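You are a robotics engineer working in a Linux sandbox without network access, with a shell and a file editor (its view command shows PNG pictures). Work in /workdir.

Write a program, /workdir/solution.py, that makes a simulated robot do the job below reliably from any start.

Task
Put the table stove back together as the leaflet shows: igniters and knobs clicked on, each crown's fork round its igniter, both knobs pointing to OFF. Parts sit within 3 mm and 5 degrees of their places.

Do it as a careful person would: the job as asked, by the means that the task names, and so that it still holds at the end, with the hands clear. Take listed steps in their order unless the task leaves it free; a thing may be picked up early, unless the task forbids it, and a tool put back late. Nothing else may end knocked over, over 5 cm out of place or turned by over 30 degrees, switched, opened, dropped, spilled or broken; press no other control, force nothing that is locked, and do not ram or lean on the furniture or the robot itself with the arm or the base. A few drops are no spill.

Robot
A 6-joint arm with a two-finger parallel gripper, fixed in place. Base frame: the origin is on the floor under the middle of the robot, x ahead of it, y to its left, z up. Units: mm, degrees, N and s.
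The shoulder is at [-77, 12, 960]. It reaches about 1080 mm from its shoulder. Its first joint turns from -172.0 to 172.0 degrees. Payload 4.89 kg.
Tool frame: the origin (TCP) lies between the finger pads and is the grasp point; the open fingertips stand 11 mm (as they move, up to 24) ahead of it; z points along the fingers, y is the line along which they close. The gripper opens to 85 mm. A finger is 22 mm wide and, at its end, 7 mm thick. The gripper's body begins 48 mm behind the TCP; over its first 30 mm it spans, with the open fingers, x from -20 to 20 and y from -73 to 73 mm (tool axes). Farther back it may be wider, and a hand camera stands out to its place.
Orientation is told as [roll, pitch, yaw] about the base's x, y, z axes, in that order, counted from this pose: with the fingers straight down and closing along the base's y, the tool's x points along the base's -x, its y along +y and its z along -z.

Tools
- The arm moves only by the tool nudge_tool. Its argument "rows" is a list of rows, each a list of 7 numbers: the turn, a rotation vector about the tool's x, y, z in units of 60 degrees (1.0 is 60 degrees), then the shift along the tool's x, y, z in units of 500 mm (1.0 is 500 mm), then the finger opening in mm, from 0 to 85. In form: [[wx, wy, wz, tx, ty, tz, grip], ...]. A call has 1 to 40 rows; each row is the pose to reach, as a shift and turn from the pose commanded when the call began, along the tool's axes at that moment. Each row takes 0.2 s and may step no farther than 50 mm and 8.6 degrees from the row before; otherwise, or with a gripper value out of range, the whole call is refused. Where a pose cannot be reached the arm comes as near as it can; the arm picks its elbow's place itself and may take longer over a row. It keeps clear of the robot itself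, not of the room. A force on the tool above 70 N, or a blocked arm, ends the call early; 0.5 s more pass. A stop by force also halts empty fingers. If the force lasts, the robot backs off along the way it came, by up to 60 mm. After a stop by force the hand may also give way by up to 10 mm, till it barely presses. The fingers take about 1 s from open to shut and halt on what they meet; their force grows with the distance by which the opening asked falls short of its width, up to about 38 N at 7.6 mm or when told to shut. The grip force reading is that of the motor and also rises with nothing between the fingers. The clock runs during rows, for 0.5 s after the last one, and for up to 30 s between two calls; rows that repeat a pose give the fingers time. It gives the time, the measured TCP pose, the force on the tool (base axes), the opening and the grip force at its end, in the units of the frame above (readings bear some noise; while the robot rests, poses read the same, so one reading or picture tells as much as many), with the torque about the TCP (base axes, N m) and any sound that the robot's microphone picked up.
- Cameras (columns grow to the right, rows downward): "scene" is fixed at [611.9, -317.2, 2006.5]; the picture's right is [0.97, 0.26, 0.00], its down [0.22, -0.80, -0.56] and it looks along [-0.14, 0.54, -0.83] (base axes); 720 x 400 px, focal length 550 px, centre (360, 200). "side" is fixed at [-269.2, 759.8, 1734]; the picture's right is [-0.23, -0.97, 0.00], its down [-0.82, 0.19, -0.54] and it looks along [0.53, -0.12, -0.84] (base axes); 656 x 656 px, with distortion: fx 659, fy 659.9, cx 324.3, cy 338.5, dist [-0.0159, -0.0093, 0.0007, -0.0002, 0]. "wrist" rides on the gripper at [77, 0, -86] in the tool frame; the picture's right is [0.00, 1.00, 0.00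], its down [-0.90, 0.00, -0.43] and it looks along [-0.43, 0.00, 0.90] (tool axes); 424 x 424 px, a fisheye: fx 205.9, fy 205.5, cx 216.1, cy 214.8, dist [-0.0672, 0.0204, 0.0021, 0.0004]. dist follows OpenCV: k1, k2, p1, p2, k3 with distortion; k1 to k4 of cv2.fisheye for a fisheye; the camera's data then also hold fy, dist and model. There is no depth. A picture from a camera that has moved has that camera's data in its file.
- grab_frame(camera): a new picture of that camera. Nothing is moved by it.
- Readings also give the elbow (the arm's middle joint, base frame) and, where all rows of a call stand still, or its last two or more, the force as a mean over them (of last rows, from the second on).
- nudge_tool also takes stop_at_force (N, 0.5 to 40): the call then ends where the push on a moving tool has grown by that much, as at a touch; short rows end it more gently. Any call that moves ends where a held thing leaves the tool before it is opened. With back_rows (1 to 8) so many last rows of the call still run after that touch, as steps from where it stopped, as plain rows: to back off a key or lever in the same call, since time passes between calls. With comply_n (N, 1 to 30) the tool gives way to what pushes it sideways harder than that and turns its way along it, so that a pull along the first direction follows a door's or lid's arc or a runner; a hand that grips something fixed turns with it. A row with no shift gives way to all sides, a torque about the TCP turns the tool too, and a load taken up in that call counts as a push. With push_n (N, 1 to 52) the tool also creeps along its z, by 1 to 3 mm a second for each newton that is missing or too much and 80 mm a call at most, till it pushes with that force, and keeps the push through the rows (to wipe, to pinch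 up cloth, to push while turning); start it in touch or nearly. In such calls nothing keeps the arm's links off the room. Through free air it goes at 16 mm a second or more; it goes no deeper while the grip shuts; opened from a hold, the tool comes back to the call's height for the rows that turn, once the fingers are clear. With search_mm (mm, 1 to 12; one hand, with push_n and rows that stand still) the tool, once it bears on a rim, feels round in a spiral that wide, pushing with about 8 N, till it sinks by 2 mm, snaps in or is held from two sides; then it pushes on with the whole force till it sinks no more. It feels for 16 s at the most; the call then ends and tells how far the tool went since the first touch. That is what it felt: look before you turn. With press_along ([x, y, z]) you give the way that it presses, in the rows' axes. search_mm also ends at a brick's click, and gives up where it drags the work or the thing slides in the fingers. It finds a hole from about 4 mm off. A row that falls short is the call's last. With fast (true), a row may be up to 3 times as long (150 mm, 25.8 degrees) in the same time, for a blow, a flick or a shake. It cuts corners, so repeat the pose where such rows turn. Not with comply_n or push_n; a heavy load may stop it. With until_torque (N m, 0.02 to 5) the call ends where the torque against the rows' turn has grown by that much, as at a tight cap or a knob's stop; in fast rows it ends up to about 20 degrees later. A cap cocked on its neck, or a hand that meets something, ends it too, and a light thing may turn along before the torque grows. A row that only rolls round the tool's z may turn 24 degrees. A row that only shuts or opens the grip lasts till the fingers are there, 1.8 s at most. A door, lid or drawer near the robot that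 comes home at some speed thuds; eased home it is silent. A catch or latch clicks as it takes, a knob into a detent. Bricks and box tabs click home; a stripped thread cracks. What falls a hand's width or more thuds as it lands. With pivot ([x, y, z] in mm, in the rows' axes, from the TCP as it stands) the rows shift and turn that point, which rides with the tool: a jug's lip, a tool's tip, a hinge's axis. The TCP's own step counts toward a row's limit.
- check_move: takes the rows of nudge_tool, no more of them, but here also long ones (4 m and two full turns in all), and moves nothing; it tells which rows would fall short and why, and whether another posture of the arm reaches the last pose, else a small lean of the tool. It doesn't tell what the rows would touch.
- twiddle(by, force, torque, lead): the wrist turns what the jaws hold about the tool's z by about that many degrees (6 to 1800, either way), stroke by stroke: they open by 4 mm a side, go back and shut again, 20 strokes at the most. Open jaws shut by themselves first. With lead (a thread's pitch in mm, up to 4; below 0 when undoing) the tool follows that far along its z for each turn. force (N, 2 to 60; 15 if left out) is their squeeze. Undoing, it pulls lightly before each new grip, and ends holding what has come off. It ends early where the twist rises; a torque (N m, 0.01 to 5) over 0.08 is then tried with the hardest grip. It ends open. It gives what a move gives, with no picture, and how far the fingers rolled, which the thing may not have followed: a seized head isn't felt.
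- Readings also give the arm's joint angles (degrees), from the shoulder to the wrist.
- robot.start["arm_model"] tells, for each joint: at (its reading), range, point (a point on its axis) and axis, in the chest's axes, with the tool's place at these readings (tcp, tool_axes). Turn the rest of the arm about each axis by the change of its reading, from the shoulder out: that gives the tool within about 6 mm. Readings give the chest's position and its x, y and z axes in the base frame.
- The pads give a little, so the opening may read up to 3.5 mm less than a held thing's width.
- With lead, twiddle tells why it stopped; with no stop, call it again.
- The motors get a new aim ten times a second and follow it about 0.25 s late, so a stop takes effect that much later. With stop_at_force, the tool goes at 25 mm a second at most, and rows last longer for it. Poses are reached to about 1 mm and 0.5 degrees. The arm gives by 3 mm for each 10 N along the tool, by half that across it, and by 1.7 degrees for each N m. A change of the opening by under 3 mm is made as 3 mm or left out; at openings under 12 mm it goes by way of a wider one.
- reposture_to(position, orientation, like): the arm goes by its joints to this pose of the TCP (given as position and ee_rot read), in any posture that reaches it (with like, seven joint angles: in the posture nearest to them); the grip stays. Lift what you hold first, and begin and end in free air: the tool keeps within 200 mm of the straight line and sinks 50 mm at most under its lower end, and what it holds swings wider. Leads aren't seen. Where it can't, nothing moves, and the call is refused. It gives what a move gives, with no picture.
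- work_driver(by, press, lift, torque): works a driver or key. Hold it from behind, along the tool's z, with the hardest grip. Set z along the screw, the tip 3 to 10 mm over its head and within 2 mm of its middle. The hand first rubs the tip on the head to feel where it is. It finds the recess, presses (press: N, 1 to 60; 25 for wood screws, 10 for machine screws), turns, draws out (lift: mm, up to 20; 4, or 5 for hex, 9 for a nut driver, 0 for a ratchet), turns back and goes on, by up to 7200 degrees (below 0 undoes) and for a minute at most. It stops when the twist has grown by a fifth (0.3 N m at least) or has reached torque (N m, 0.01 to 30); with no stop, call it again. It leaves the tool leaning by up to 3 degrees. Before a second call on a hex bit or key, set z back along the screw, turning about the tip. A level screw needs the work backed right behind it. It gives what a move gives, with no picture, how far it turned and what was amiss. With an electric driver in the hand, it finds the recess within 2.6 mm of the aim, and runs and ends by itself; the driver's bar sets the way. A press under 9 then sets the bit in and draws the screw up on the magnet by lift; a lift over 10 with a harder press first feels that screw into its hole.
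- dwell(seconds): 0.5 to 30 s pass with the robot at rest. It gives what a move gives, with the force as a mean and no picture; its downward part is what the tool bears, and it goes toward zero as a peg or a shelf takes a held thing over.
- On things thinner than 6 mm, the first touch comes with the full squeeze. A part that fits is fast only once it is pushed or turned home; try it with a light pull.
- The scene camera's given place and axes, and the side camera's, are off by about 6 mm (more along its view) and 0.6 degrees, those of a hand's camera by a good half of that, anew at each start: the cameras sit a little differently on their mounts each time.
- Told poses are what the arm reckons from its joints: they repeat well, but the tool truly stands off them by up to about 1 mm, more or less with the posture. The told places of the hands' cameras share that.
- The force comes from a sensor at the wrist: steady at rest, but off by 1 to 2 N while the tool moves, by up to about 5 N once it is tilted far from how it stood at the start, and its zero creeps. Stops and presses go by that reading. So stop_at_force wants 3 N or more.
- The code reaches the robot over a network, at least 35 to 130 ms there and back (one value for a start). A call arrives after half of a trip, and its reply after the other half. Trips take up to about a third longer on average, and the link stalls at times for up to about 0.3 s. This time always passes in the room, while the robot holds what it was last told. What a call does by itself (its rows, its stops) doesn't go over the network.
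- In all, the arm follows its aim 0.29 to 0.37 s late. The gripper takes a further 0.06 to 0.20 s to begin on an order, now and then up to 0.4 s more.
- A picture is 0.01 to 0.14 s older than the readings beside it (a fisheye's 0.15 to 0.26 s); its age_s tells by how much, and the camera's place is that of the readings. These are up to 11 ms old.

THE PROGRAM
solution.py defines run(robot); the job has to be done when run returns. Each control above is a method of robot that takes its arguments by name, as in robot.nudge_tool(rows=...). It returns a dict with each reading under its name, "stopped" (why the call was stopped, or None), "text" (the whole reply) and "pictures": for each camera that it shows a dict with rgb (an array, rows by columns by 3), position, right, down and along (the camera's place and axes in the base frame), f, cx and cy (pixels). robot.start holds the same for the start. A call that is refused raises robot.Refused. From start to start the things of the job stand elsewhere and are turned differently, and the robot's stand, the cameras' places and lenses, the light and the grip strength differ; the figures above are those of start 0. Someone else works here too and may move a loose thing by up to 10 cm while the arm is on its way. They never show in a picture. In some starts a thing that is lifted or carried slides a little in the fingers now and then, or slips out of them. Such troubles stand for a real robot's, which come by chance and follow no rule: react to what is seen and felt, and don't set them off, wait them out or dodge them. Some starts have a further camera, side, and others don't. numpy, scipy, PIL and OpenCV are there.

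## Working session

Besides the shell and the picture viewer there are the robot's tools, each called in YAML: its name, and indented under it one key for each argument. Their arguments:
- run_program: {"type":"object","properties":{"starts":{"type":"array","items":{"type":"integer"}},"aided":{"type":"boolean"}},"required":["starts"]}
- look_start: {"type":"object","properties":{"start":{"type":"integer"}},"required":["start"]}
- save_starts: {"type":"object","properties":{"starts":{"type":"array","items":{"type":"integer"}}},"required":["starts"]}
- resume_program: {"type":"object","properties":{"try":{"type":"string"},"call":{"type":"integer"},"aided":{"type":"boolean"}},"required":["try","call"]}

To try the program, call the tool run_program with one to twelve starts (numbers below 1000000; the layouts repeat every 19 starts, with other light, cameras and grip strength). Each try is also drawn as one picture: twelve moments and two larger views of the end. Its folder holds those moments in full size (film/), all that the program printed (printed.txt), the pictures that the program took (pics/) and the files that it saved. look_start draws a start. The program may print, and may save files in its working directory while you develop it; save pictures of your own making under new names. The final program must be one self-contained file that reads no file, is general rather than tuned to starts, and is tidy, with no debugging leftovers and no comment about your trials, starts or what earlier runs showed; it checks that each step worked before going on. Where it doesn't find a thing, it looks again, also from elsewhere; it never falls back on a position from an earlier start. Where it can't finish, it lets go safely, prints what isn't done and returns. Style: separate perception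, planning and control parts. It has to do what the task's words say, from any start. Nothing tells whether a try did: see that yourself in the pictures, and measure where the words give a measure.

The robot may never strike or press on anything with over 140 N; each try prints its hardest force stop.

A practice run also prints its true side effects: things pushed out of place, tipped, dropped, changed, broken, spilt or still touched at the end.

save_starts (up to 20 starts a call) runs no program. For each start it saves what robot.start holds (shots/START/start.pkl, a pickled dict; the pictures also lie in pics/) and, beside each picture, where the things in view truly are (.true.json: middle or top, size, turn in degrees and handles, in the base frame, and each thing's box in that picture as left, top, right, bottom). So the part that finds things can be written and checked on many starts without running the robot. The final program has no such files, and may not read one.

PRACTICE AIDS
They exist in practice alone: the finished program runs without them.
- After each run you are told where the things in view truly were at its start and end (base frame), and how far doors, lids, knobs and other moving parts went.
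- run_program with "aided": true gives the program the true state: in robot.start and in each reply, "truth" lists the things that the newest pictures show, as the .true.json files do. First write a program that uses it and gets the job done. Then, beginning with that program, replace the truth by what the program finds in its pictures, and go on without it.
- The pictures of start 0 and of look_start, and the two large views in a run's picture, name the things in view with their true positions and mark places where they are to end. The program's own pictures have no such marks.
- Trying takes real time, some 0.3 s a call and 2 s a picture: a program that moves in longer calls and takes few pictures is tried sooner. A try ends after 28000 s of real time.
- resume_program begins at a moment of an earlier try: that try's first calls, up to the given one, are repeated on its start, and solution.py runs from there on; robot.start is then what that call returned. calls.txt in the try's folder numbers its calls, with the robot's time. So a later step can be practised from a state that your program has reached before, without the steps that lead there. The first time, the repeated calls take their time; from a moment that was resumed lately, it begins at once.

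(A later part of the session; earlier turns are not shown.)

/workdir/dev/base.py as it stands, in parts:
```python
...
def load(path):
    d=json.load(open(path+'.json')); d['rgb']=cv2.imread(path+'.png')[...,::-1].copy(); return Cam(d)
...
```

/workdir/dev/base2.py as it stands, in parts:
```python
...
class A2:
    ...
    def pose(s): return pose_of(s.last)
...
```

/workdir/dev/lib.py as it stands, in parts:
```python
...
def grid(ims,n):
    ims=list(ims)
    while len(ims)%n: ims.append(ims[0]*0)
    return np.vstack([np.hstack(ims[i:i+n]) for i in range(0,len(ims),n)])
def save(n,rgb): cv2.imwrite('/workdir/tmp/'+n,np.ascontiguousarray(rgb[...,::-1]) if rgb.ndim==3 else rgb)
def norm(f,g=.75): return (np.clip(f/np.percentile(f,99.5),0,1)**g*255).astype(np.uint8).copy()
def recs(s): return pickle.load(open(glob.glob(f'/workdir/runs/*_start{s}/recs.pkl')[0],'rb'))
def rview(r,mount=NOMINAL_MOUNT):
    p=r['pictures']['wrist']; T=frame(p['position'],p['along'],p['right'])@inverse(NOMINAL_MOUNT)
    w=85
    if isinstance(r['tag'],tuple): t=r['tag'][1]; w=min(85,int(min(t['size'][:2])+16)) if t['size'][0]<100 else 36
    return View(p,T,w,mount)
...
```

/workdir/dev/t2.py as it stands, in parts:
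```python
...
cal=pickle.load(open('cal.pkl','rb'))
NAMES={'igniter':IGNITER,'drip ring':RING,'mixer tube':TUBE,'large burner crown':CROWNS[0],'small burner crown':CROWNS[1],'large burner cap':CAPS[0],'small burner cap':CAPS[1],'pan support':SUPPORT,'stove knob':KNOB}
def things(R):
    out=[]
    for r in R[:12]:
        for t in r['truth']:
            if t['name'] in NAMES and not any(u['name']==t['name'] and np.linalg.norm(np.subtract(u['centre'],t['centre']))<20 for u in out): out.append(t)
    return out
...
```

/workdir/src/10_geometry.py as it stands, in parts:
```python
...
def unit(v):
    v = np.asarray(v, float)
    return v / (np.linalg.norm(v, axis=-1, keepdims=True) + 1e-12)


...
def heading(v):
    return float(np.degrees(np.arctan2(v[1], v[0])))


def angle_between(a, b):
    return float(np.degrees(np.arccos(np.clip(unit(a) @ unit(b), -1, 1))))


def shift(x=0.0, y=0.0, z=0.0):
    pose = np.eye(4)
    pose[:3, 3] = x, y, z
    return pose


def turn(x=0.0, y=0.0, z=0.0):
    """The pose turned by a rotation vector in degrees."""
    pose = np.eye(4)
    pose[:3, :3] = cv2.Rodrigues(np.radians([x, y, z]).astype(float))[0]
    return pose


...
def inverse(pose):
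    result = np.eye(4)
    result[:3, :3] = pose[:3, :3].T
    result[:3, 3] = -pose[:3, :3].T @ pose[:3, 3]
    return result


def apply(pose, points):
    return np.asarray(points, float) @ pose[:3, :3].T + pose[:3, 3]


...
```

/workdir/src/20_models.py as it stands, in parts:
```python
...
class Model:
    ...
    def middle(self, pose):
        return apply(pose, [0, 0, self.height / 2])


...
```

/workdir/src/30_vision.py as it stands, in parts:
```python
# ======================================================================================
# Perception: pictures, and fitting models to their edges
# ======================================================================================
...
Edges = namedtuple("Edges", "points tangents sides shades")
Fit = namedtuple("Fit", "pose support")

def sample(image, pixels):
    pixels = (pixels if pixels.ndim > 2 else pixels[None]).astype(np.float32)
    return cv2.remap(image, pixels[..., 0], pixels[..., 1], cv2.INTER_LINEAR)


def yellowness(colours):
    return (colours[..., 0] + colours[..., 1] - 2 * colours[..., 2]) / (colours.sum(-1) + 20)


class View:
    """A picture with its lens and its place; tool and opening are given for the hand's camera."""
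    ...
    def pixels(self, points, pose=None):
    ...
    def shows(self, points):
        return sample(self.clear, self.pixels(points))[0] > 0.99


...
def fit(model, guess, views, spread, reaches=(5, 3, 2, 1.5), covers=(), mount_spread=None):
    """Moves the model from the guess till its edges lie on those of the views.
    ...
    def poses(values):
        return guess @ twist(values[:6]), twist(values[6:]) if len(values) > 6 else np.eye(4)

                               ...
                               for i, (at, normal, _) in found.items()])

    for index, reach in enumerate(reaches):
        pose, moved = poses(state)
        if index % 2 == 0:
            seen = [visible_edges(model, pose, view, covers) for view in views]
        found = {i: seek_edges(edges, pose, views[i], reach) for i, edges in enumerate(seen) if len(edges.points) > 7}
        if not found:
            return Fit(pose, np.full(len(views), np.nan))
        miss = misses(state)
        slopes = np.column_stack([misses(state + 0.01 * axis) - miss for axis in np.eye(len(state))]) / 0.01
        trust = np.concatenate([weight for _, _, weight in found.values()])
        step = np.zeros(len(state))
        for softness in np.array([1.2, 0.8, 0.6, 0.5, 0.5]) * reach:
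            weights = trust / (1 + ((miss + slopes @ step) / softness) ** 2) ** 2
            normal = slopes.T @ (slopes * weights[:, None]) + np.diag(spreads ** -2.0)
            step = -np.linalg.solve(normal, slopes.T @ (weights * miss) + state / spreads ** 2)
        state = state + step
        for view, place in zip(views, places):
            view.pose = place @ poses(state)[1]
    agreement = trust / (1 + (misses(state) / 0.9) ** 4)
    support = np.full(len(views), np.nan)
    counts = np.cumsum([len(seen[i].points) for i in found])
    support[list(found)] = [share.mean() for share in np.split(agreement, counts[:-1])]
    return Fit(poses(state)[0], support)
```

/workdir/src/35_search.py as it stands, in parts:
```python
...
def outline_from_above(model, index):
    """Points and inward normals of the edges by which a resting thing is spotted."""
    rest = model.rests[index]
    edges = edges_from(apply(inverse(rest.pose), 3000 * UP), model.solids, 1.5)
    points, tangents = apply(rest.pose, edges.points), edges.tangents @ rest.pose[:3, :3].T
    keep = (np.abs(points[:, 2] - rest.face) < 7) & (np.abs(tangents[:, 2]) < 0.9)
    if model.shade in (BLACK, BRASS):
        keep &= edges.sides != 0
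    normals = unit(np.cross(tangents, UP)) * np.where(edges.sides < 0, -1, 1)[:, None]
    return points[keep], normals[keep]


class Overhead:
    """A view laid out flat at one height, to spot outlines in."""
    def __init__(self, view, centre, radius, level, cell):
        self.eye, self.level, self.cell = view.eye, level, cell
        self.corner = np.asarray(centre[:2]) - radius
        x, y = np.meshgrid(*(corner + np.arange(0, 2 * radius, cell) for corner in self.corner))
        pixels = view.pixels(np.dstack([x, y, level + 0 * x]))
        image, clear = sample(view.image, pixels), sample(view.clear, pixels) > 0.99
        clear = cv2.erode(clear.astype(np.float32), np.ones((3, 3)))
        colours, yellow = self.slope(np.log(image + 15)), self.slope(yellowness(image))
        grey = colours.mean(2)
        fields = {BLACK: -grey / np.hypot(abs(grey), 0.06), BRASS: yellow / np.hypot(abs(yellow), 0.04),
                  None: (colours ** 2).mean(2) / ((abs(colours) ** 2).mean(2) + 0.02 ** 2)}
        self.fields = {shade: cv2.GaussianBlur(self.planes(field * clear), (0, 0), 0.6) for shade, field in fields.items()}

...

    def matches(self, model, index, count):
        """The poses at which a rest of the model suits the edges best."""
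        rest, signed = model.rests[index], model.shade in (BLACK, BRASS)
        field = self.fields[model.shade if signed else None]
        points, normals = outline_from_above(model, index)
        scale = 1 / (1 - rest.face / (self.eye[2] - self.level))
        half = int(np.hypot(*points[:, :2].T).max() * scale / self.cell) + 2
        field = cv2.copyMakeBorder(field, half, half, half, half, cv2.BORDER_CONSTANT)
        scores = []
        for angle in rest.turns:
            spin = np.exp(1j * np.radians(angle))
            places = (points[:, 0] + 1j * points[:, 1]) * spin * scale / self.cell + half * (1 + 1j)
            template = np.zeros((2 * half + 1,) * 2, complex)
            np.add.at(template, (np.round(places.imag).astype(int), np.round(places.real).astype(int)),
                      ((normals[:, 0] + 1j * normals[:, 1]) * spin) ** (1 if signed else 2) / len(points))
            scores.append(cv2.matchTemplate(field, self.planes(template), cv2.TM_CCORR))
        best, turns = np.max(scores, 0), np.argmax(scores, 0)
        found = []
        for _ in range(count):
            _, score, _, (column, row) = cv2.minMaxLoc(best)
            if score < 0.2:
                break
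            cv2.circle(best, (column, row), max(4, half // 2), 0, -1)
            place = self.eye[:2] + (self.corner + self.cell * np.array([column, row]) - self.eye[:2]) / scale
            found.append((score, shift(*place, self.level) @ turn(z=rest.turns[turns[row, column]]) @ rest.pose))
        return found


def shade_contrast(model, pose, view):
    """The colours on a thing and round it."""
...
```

View /workdir/tmp/a.png

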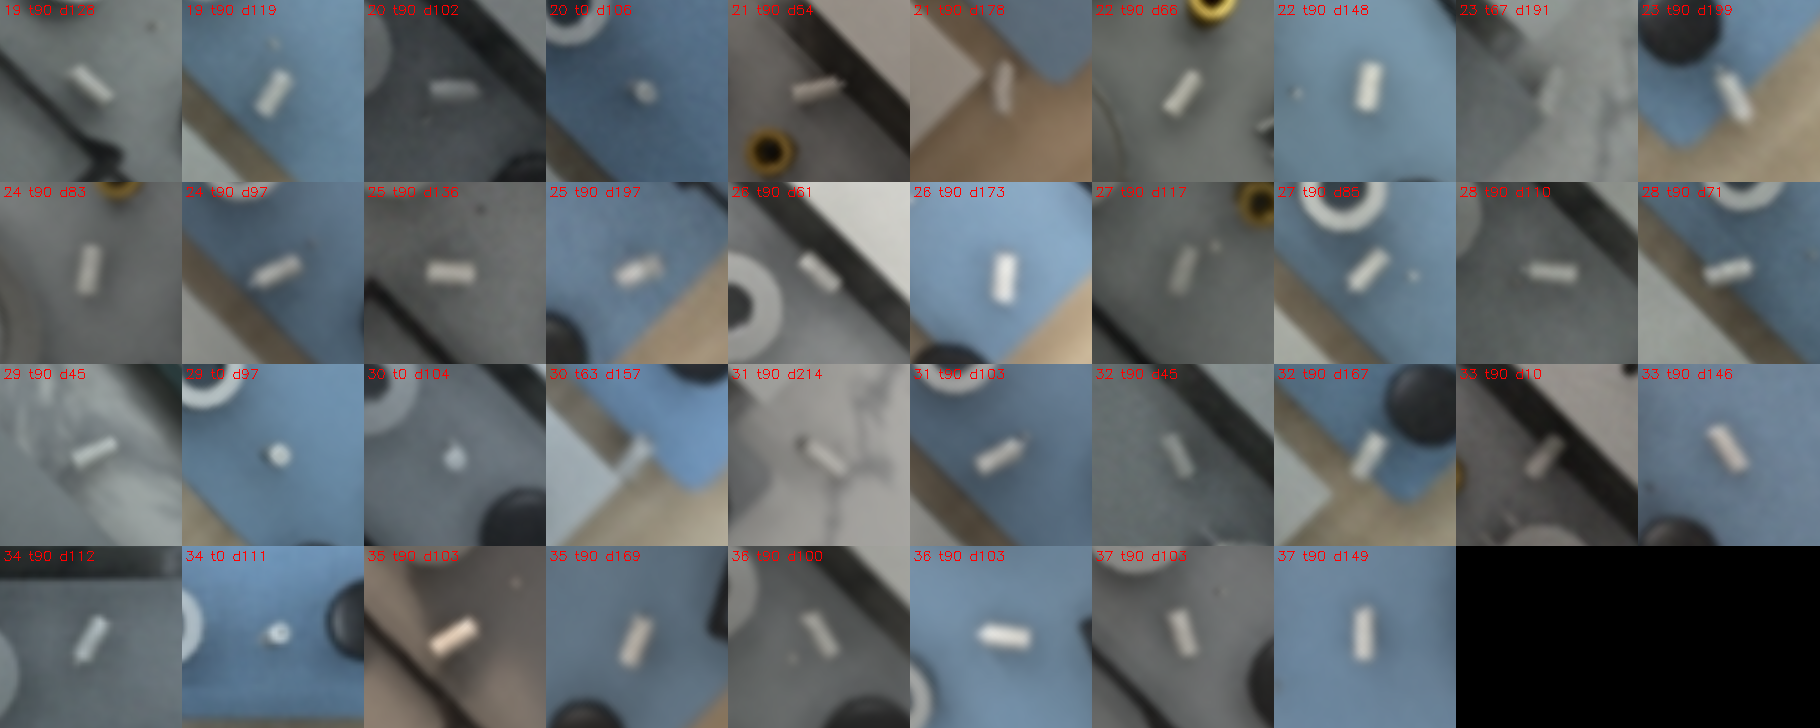

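```bash
cd /workdir; python3 - <<'E'
s=open('/workdir/src/35_search.py').read()
s=s.replace('''        fields = {BLACK: -grey / np.hypot(abs(grey), 0.06), BRASS: yellow / np.hypot(abs(yellow), 0.04),
''','''        fields = {BLACK: -grey / np.hypot(abs(grey), 0.06), WHITE: grey / np.hypot(abs(grey), 0.015),
                  BRASS: yellow / np.hypot(abs(yellow), 0.04),
''')
s=s.replace("    if model.shade in (BLACK, BRASS):\n","    if model.shade in (BLACK, WHITE, BRASS):\n")
s=s.replace('''    def matches(self, model, index, count):
        """The poses at which a rest of the model suits the edges best."""
        rest, signed = model.rests[index], model.shade in (BLACK, BRASS)
''','''    def matches(self, model, index, count, signed=True, free=None):
        """The poses at which a rest of the model suits the edges best."""
        rest, signed = model.rests[index], signed and model.shade in self.fields and model.shade is not None
''')
open('/workdir/src/35_search.py','w').write(s)
s=open('/workdir/src/30_vision.py').read()
s=s.replace('Fit = namedtuple("Fit", "pose support")','Fit = namedtuple("Fit", "pose support closure")')
s=s.replace("return Fit(pose, np.full(len(views), np.nan))","return Fit(pose, np.full(len(views), np.nan), 0.0)")
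s=s.replace('''    return Fit(poses(state)[0], support)''','''    offsets = np.vstack([at - at.mean(0) for at, _, _ in found.values()])
    normals = np.vstack([normal for _, normal, _ in found.values()])
    outward = normals * np.sign(np.sum(normals * offsets, 1))[:, None]
    outward = np.vstack([np.cross(seen[i].tangents, unit(apply(inverse(pose), views[i].eye) - seen[i].points)) for i in found])
    points = np.vstack([seen[i].points for i in found]) - [0, 0, model.height / 2]
    outward = unit(outward * np.sign(np.sum(outward * points, 1))[:, None]) @ pose[:3, :3].T
    along = heading(pose[:3, 2]) if abs(pose[2, 2]) < 0.7 else heading(pose[:3, 0])
    sector = np.round((np.degrees(np.arctan2(outward[:, 1], outward[:, 0])) - along) / 90).astype(int) % 4
    closure = min(agreement[sector == k].mean() for k in set(sector))
    return Fit(poses(state)[0], support, closure)''')
open('/workdir/src/30_vision.py','w').write(s)
E
cd dev; cat > t4.py <<'E'
__name__='x'; exec(open('t2.py').read())
rows=[]
def feats(M,pose,V):
    out=[]
    for v in V:
        c=shade_contrast(M,pose,v)
        if c is None: continue
        a,b=c; out.append([np.median(a.sum(1))/np.median(b.sum(1)),np.percentile(a.sum(1),80)/np.median(b.sum(1)),np.median(yellowness(a)),np.median(yellowness(b))])
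    return np.mean(out,0) if out else np.zeros(4)
for s in range(19,38):
    R=recs(s); m,S=cal[s]; V=[rview(r,m) for r in [R[1]]+R[8:12]]; T=things(R); t0=time.time()
    O=[Overhead(v,v.eye,340,744,2.) for v in V]
    for name,M in NAMES.items():
        c=sorted([(sc,i,p) for o in O for i in range(len(M.rests)) for sc,p in o.matches(M,i,10 if M is IGNITER else 2)],key=lambda x:-x[0])
        u=[]
        for x in c:
            mid=M.middle(x[2]); q=apply(inverse(S),mid)
            if (np.abs(q[:2])<STOVE_HALF).all(): continue
            if M is IGNITER and any(t['name']!=name and np.linalg.norm(mid[:2]-t['centre'][:2])<max(t['size'][:2])/2+5 for t in T): continue
            if not any(np.linalg.norm(mid[:2]-M.middle(y[2])[:2])<8 and x[1]==y[1] for y in u): u.append(x)
        for sc,i,p in u[:40]:
            mid=M.middle(p); W=sorted([v for v in V if v.shows(mid[None])[0]],key=lambda v:np.linalg.norm(v.eye-mid))[:3]
            f=fit(M,p,W,[4,4,4,7,7,7],(4,3,2,1.5)); mid=M.middle(f.pose)
            ok=any(t['name']==name and np.linalg.norm(mid-t['centre'])<12 and int(t['tilt']>45)==i for t in T)
            rows.append((name,i,s,ok,sc,np.nanmean(f.support),f.closure,mid[2],angle_between(f.pose[:3,2],p[:3,2]),len(W),*feats(M,f.pose,W),*mid[:2]))
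print(time.time()-t0)
pickle.dump(rows,open('rows.pkl','wb'))
for name,M in NAMES.items():
  for i in range(len(M.rests)):
    for ok in (True,False):
        a=np.array([r[4:14] for r in rows if r[0]==name and r[1]==i and r[3]==ok])
        if len(a): 
            if not ok: a=a[np.argsort(-np.nan_to_num(a[:,1]))[:20]]
            print(name,i,ok,len(a),np.nanmin(a,0)[[0,1,2,3,6,7,8]],np.nanmax(a,0)[[0,1,2,3,4,6,7,8]])
E
python3 t4.py 2>&1 | grep -v Warn
```

```text
  rows.append((name,i,s,ok,sc,np.nanmean(f.support),f.closure,mid[2],angle_between(f.pose[:3,2],p[:3,2]),len(W),*feats(M,f.pose,W),*mid[:2]))
4.604789972305298
igniter 0 True 4 [  0.93   0.53   0.45 758.47   1.14   1.28  -0.09] [  0.95   0.65   0.57 760.08   4.32   1.27   1.39  -0.04]
igniter 0 False 20 [  0.76   0.41   0.02 746.81   0.88   1.06  -0.04] [  0.9    0.59   0.41 761.01  10.79   1.77   1.87   0.04]
igniter 1 True 46 [  0.72   0.28   0.09 742.3    1.02   1.12  -0.05] [  0.9    0.6    0.56 754.25   7.65   2.29   2.4    0.1 ]
igniter 1 False 20 [  0.64   0.33   0.01 741.67   0.53   0.59  -0.03] [  0.85   0.49   0.33 755.64   8.76   1.85   1.9    0.19]
drip ring 0 True 70 [  0.33   0.3    0.17 742.89   0.72   0.75  -0.09] [  0.88   0.77   0.7  757.08  11.27   1.35   1.53   0.07]
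drip ring 0 False 20 [  0.35   0.35   0.16 741.83   0.63   0.67  -0.17] [  0.6    0.62   0.55 755.14  15.17   1.71   1.94   0.06]
mixer tube 0 True 58 [  0.2    0.41   0.32 752.81   0.62   0.83   0.17] [  0.6    0.76   0.73 762.24  21.19   2.14   2.3    0.42]
mixer tube 0 False 16 [  0.2    0.15   0.02 752.13   0.67   0.95  -0.18] [  0.45   0.32   0.25 762.63   8.89   1.07   1.19   0.26]
mixer tube 1 False 20 [  0.4    0.36   0.   748.49   0.6    0.8   -0.14] [  0.86   0.49   0.33 760.44  19.48   0.98   1.06   0.26]
large burner crown 0 True 19 [  0.88   0.49   0.37 756.73   1.3    1.37  -0.05] [  0.97   0.57   0.5  759.6    6.48   1.8    2.07   0.05]
large burner crown 0 False 20 [  0.49   0.26   0.11 746.28   0.39   0.74  -0.09] [  0.69   0.43   0.35 759.95  15.84   1.21   1.31   0.05]
small burner crown 0 True 19 [  0.91   0.51   0.38 757.31   1.29   1.34  -0.07] [  0.95   0.58   0.45 758.94   5.08   1.45   1.52   0.03]
small burner crown 0 False 20 [  0.5    0.24   0.13 743.7    0.48   0.89  -0.14] [  0.67   0.38   0.35 759.08  13.43   1.35   1.87   0.11]
large burner cap 0 True 21 [  0.52   0.5    0.11 749.54   0.28   0.29  -0.07] [  0.95   0.93   0.9  754.25  23.64   0.37   0.41   0.05]
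large burner cap 0 False 20 [  0.47   0.41   0.   744.96   0.3    0.35  -0.07] [  0.76   0.61   0.28 756.48  21.63   0.5    0.6    0.09]
small burner cap 0 True 20 [  0.57   0.84   0.74 747.54   0.32   0.33  -0.07] [  0.95   0.95   0.95 753.64  22.5    0.4    0.48   0.04]
small burner cap 0 False 20 [  0.61   0.42   0.   744.72   0.17   0.23  -0.1 ] [  0.85   0.58   0.45 755.4   20.47   0.55   0.64   0.06]
pan support 0 True 38 [  0.6    0.77   0.67 774.32   0.3    0.34  -0.12] [  0.84   0.92   0.91 779.53   4.88   0.41   0.5    0.14]
pan support 0 False 20 [  0.21   0.23   0.01 766.45   0.78   1.04  -0.15] [  0.34   0.36   0.15 783.24   8.89   1.03   1.23   0.18]
stove knob 0 True 49 [  0.56   0.42   0.24 753.94   0.18   0.26  -0.08] [  0.94   0.87   0.77 763.03  16.99   0.5    0.79   0.07]
stove knob 0 False 20 [  0.64   0.27   0.02 756.09   0.32   0.33  -0.07] [  0.84   0.32   0.18 764.05  15.9    0.4    0.47   0.04]
```

```bash
cd /workdir/dev; cat > t5.py <<'E'
import pickle,numpy as np
np.set_printoptions(precision=2,suppress=True,linewidth=220)
rows=pickle.load(open('rows.pkl','rb'))
for s in range(19,38):
    a=[r for r in rows if r[0]=='igniter' and r[2]==s and r[5]==r[5]]
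    sc=lambda r:(r[4]+r[5]+r[6])/3
    a.sort(key=lambda r:-sc(r)); u=[]
    for r in a:
        if not any(np.hypot(r[14]-q[14],r[15]-q[15])<15 for q in u): u.append(r)
    print(s,' '.join(f"{'T' if r[3] else 'f'}{r[1]}:{sc(r):.2f}" for r in u[:6]),[ (i,round(sc(r),2)) for i,r in enumerate(u) if r[3] and i>5])
for name in sorted({r[0] for r in rows}):
    t={};f=[]
    for r in rows:
        if r[0]!=name or r[5]!=r[5]: continue
        if r[3]: k=(r[2],round(r[14]/40),round(r[15]/40)); t[k]=max(t.get(k,0),sc(r))
        else: f.append(sc(r))
    print(name,np.sort(list(t.values()))[:6],np.sort(f)[::-1][:5])
E
python3 t5.py
```

```text
19 T1:0.68 T1:0.56 f1:0.43 f0:0.39 f0:0.38 f0:0.37 []
20 T0:0.66 T1:0.53 f1:0.43 f0:0.42 f1:0.41 f0:0.38 []
21 T1:0.50 T1:0.47 f1:0.47 f1:0.46 f0:0.45 f0:0.42 []
22 T1:0.63 T1:0.62 f0:0.50 f0:0.41 f0:0.39 f0:0.38 []
23 T1:0.57 f1:0.49 f1:0.43 f1:0.38 f0:0.38 f0:0.38 [(7, np.float64(0.37))]
24 T1:0.61 T1:0.56 f0:0.54 f0:0.46 f0:0.41 f1:0.40 []
25 T1:0.65 T1:0.56 f1:0.47 f0:0.45 f0:0.45 f1:0.45 []
26 T1:0.65 T1:0.57 f0:0.47 f0:0.42 f0:0.41 f0:0.40 []
27 T1:0.61 T1:0.55 f1:0.45 f0:0.44 f0:0.42 f0:0.37 []
28 T1:0.59 T1:0.55 f0:0.47 f0:0.46 f1:0.41 f1:0.41 []
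29 T0:0.72 T1:0.55 f0:0.47 f1:0.44 f0:0.43 f0:0.43 []
30 T0:0.64 f0:0.49 f0:0.45 T1:0.45 f0:0.43 f0:0.41 []
31 T1:0.60 f0:0.56 T1:0.50 f0:0.49 f0:0.44 f1:0.41 []
32 T1:0.57 T1:0.45 f1:0.42 f0:0.39 f0:0.37 f0:0.35 []
33 T1:0.59 T1:0.46 f0:0.45 f1:0.43 f0:0.40 f0:0.39 []
34 T0:0.71 T1:0.59 f0:0.46 f1:0.45 f0:0.43 f0:0.42 []
35 T1:0.64 T1:0.64 f1:0.42 f1:0.42 f0:0.41 f0:0.40 []
36 T1:0.53 T1:0.46 f0:0.46 f0:0.42 f1:0.42 f1:0.40 []
37 T1:0.62 T1:0.62 f1:0.48 f1:0.48 f0:0.44 f0:0.38 []
drip ring [0.28 0.31 0.47 0.49 0.51 0.51] [0.56 0.43 0.41 0.41 0.41]
igniter [0.37 0.43 0.45 0.45 0.46 0.46] [0.59 0.57 0.56 0.56 0.54]
large burner cap [0.76 0.79 0.82 0.84 0.86 0.86] [0.47 0.46 0.46 0.45 0.45]
large burner crown [0.58 0.62 0.62 0.63 0.63 0.63] [0.48 0.48 0.47 0.46 0.46]
mixer tube [0.41 0.42 0.43 0.46 0.47 0.47] [0.54 0.52 0.52 0.51 0.51]
pan support [0.73 0.74 0.75 0.77 0.78 0.78] [0.24 0.23 0.23 0.23 0.22]
small burner cap [0.83 0.84 0.85 0.86 0.87 0.88] [0.57 0.54 0.53 0.53 0.52]
small burner crown [0.6  0.62 0.63 0.63 0.63 0.63] [0.45 0.44 0.43 0.43 0.42]
stove knob [0.53 0.54 0.56 0.56 0.57 0.58] [0.42 0.4  0.4  0.39 0.39]
```

```bash
cd /workdir/dev; cat > t6.py <<'E'
__name__='x'; exec(open('t2.py').read())
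ims=[]
for s in range(19,38):
    R=recs(s); m,S=cal[s]; V=[rview(r,m) for r in [R[1]]+R[8:12]]; T=things(R); c=S[:3,3]
    G=shift(*c)@turn(z=-90 if s==34 else -45)
    x,y=np.meshgrid(np.arange(-620,620,2.5),np.arange(420,-320,-2.5)); P=apply(G,np.dstack([x,y,0*x-60]))
    v=View(R[0]['pictures']['scene']); acc=norm(sample(v.image,v.pixels(P))+1e-3).astype(float); best=np.full(x.shape,520.)
    for v in V:
        px=v.pixels(P); d=np.where(sample(v.clear,px)>.99,np.linalg.norm(P-v.eye,axis=2),1e9); k=d<best
        acc[k]=norm(sample(v.image,px)+1e-3)[k]; best[k]=d[k]
    im=acc.astype(np.uint8).copy(); cv2.putText(im,f"{s}",(3,14),0,.5,(255,0,0),2); ims.append(im)
save('a.png',grid(ims,4))
E
python3 t6.py
```

```text
(no output)
```

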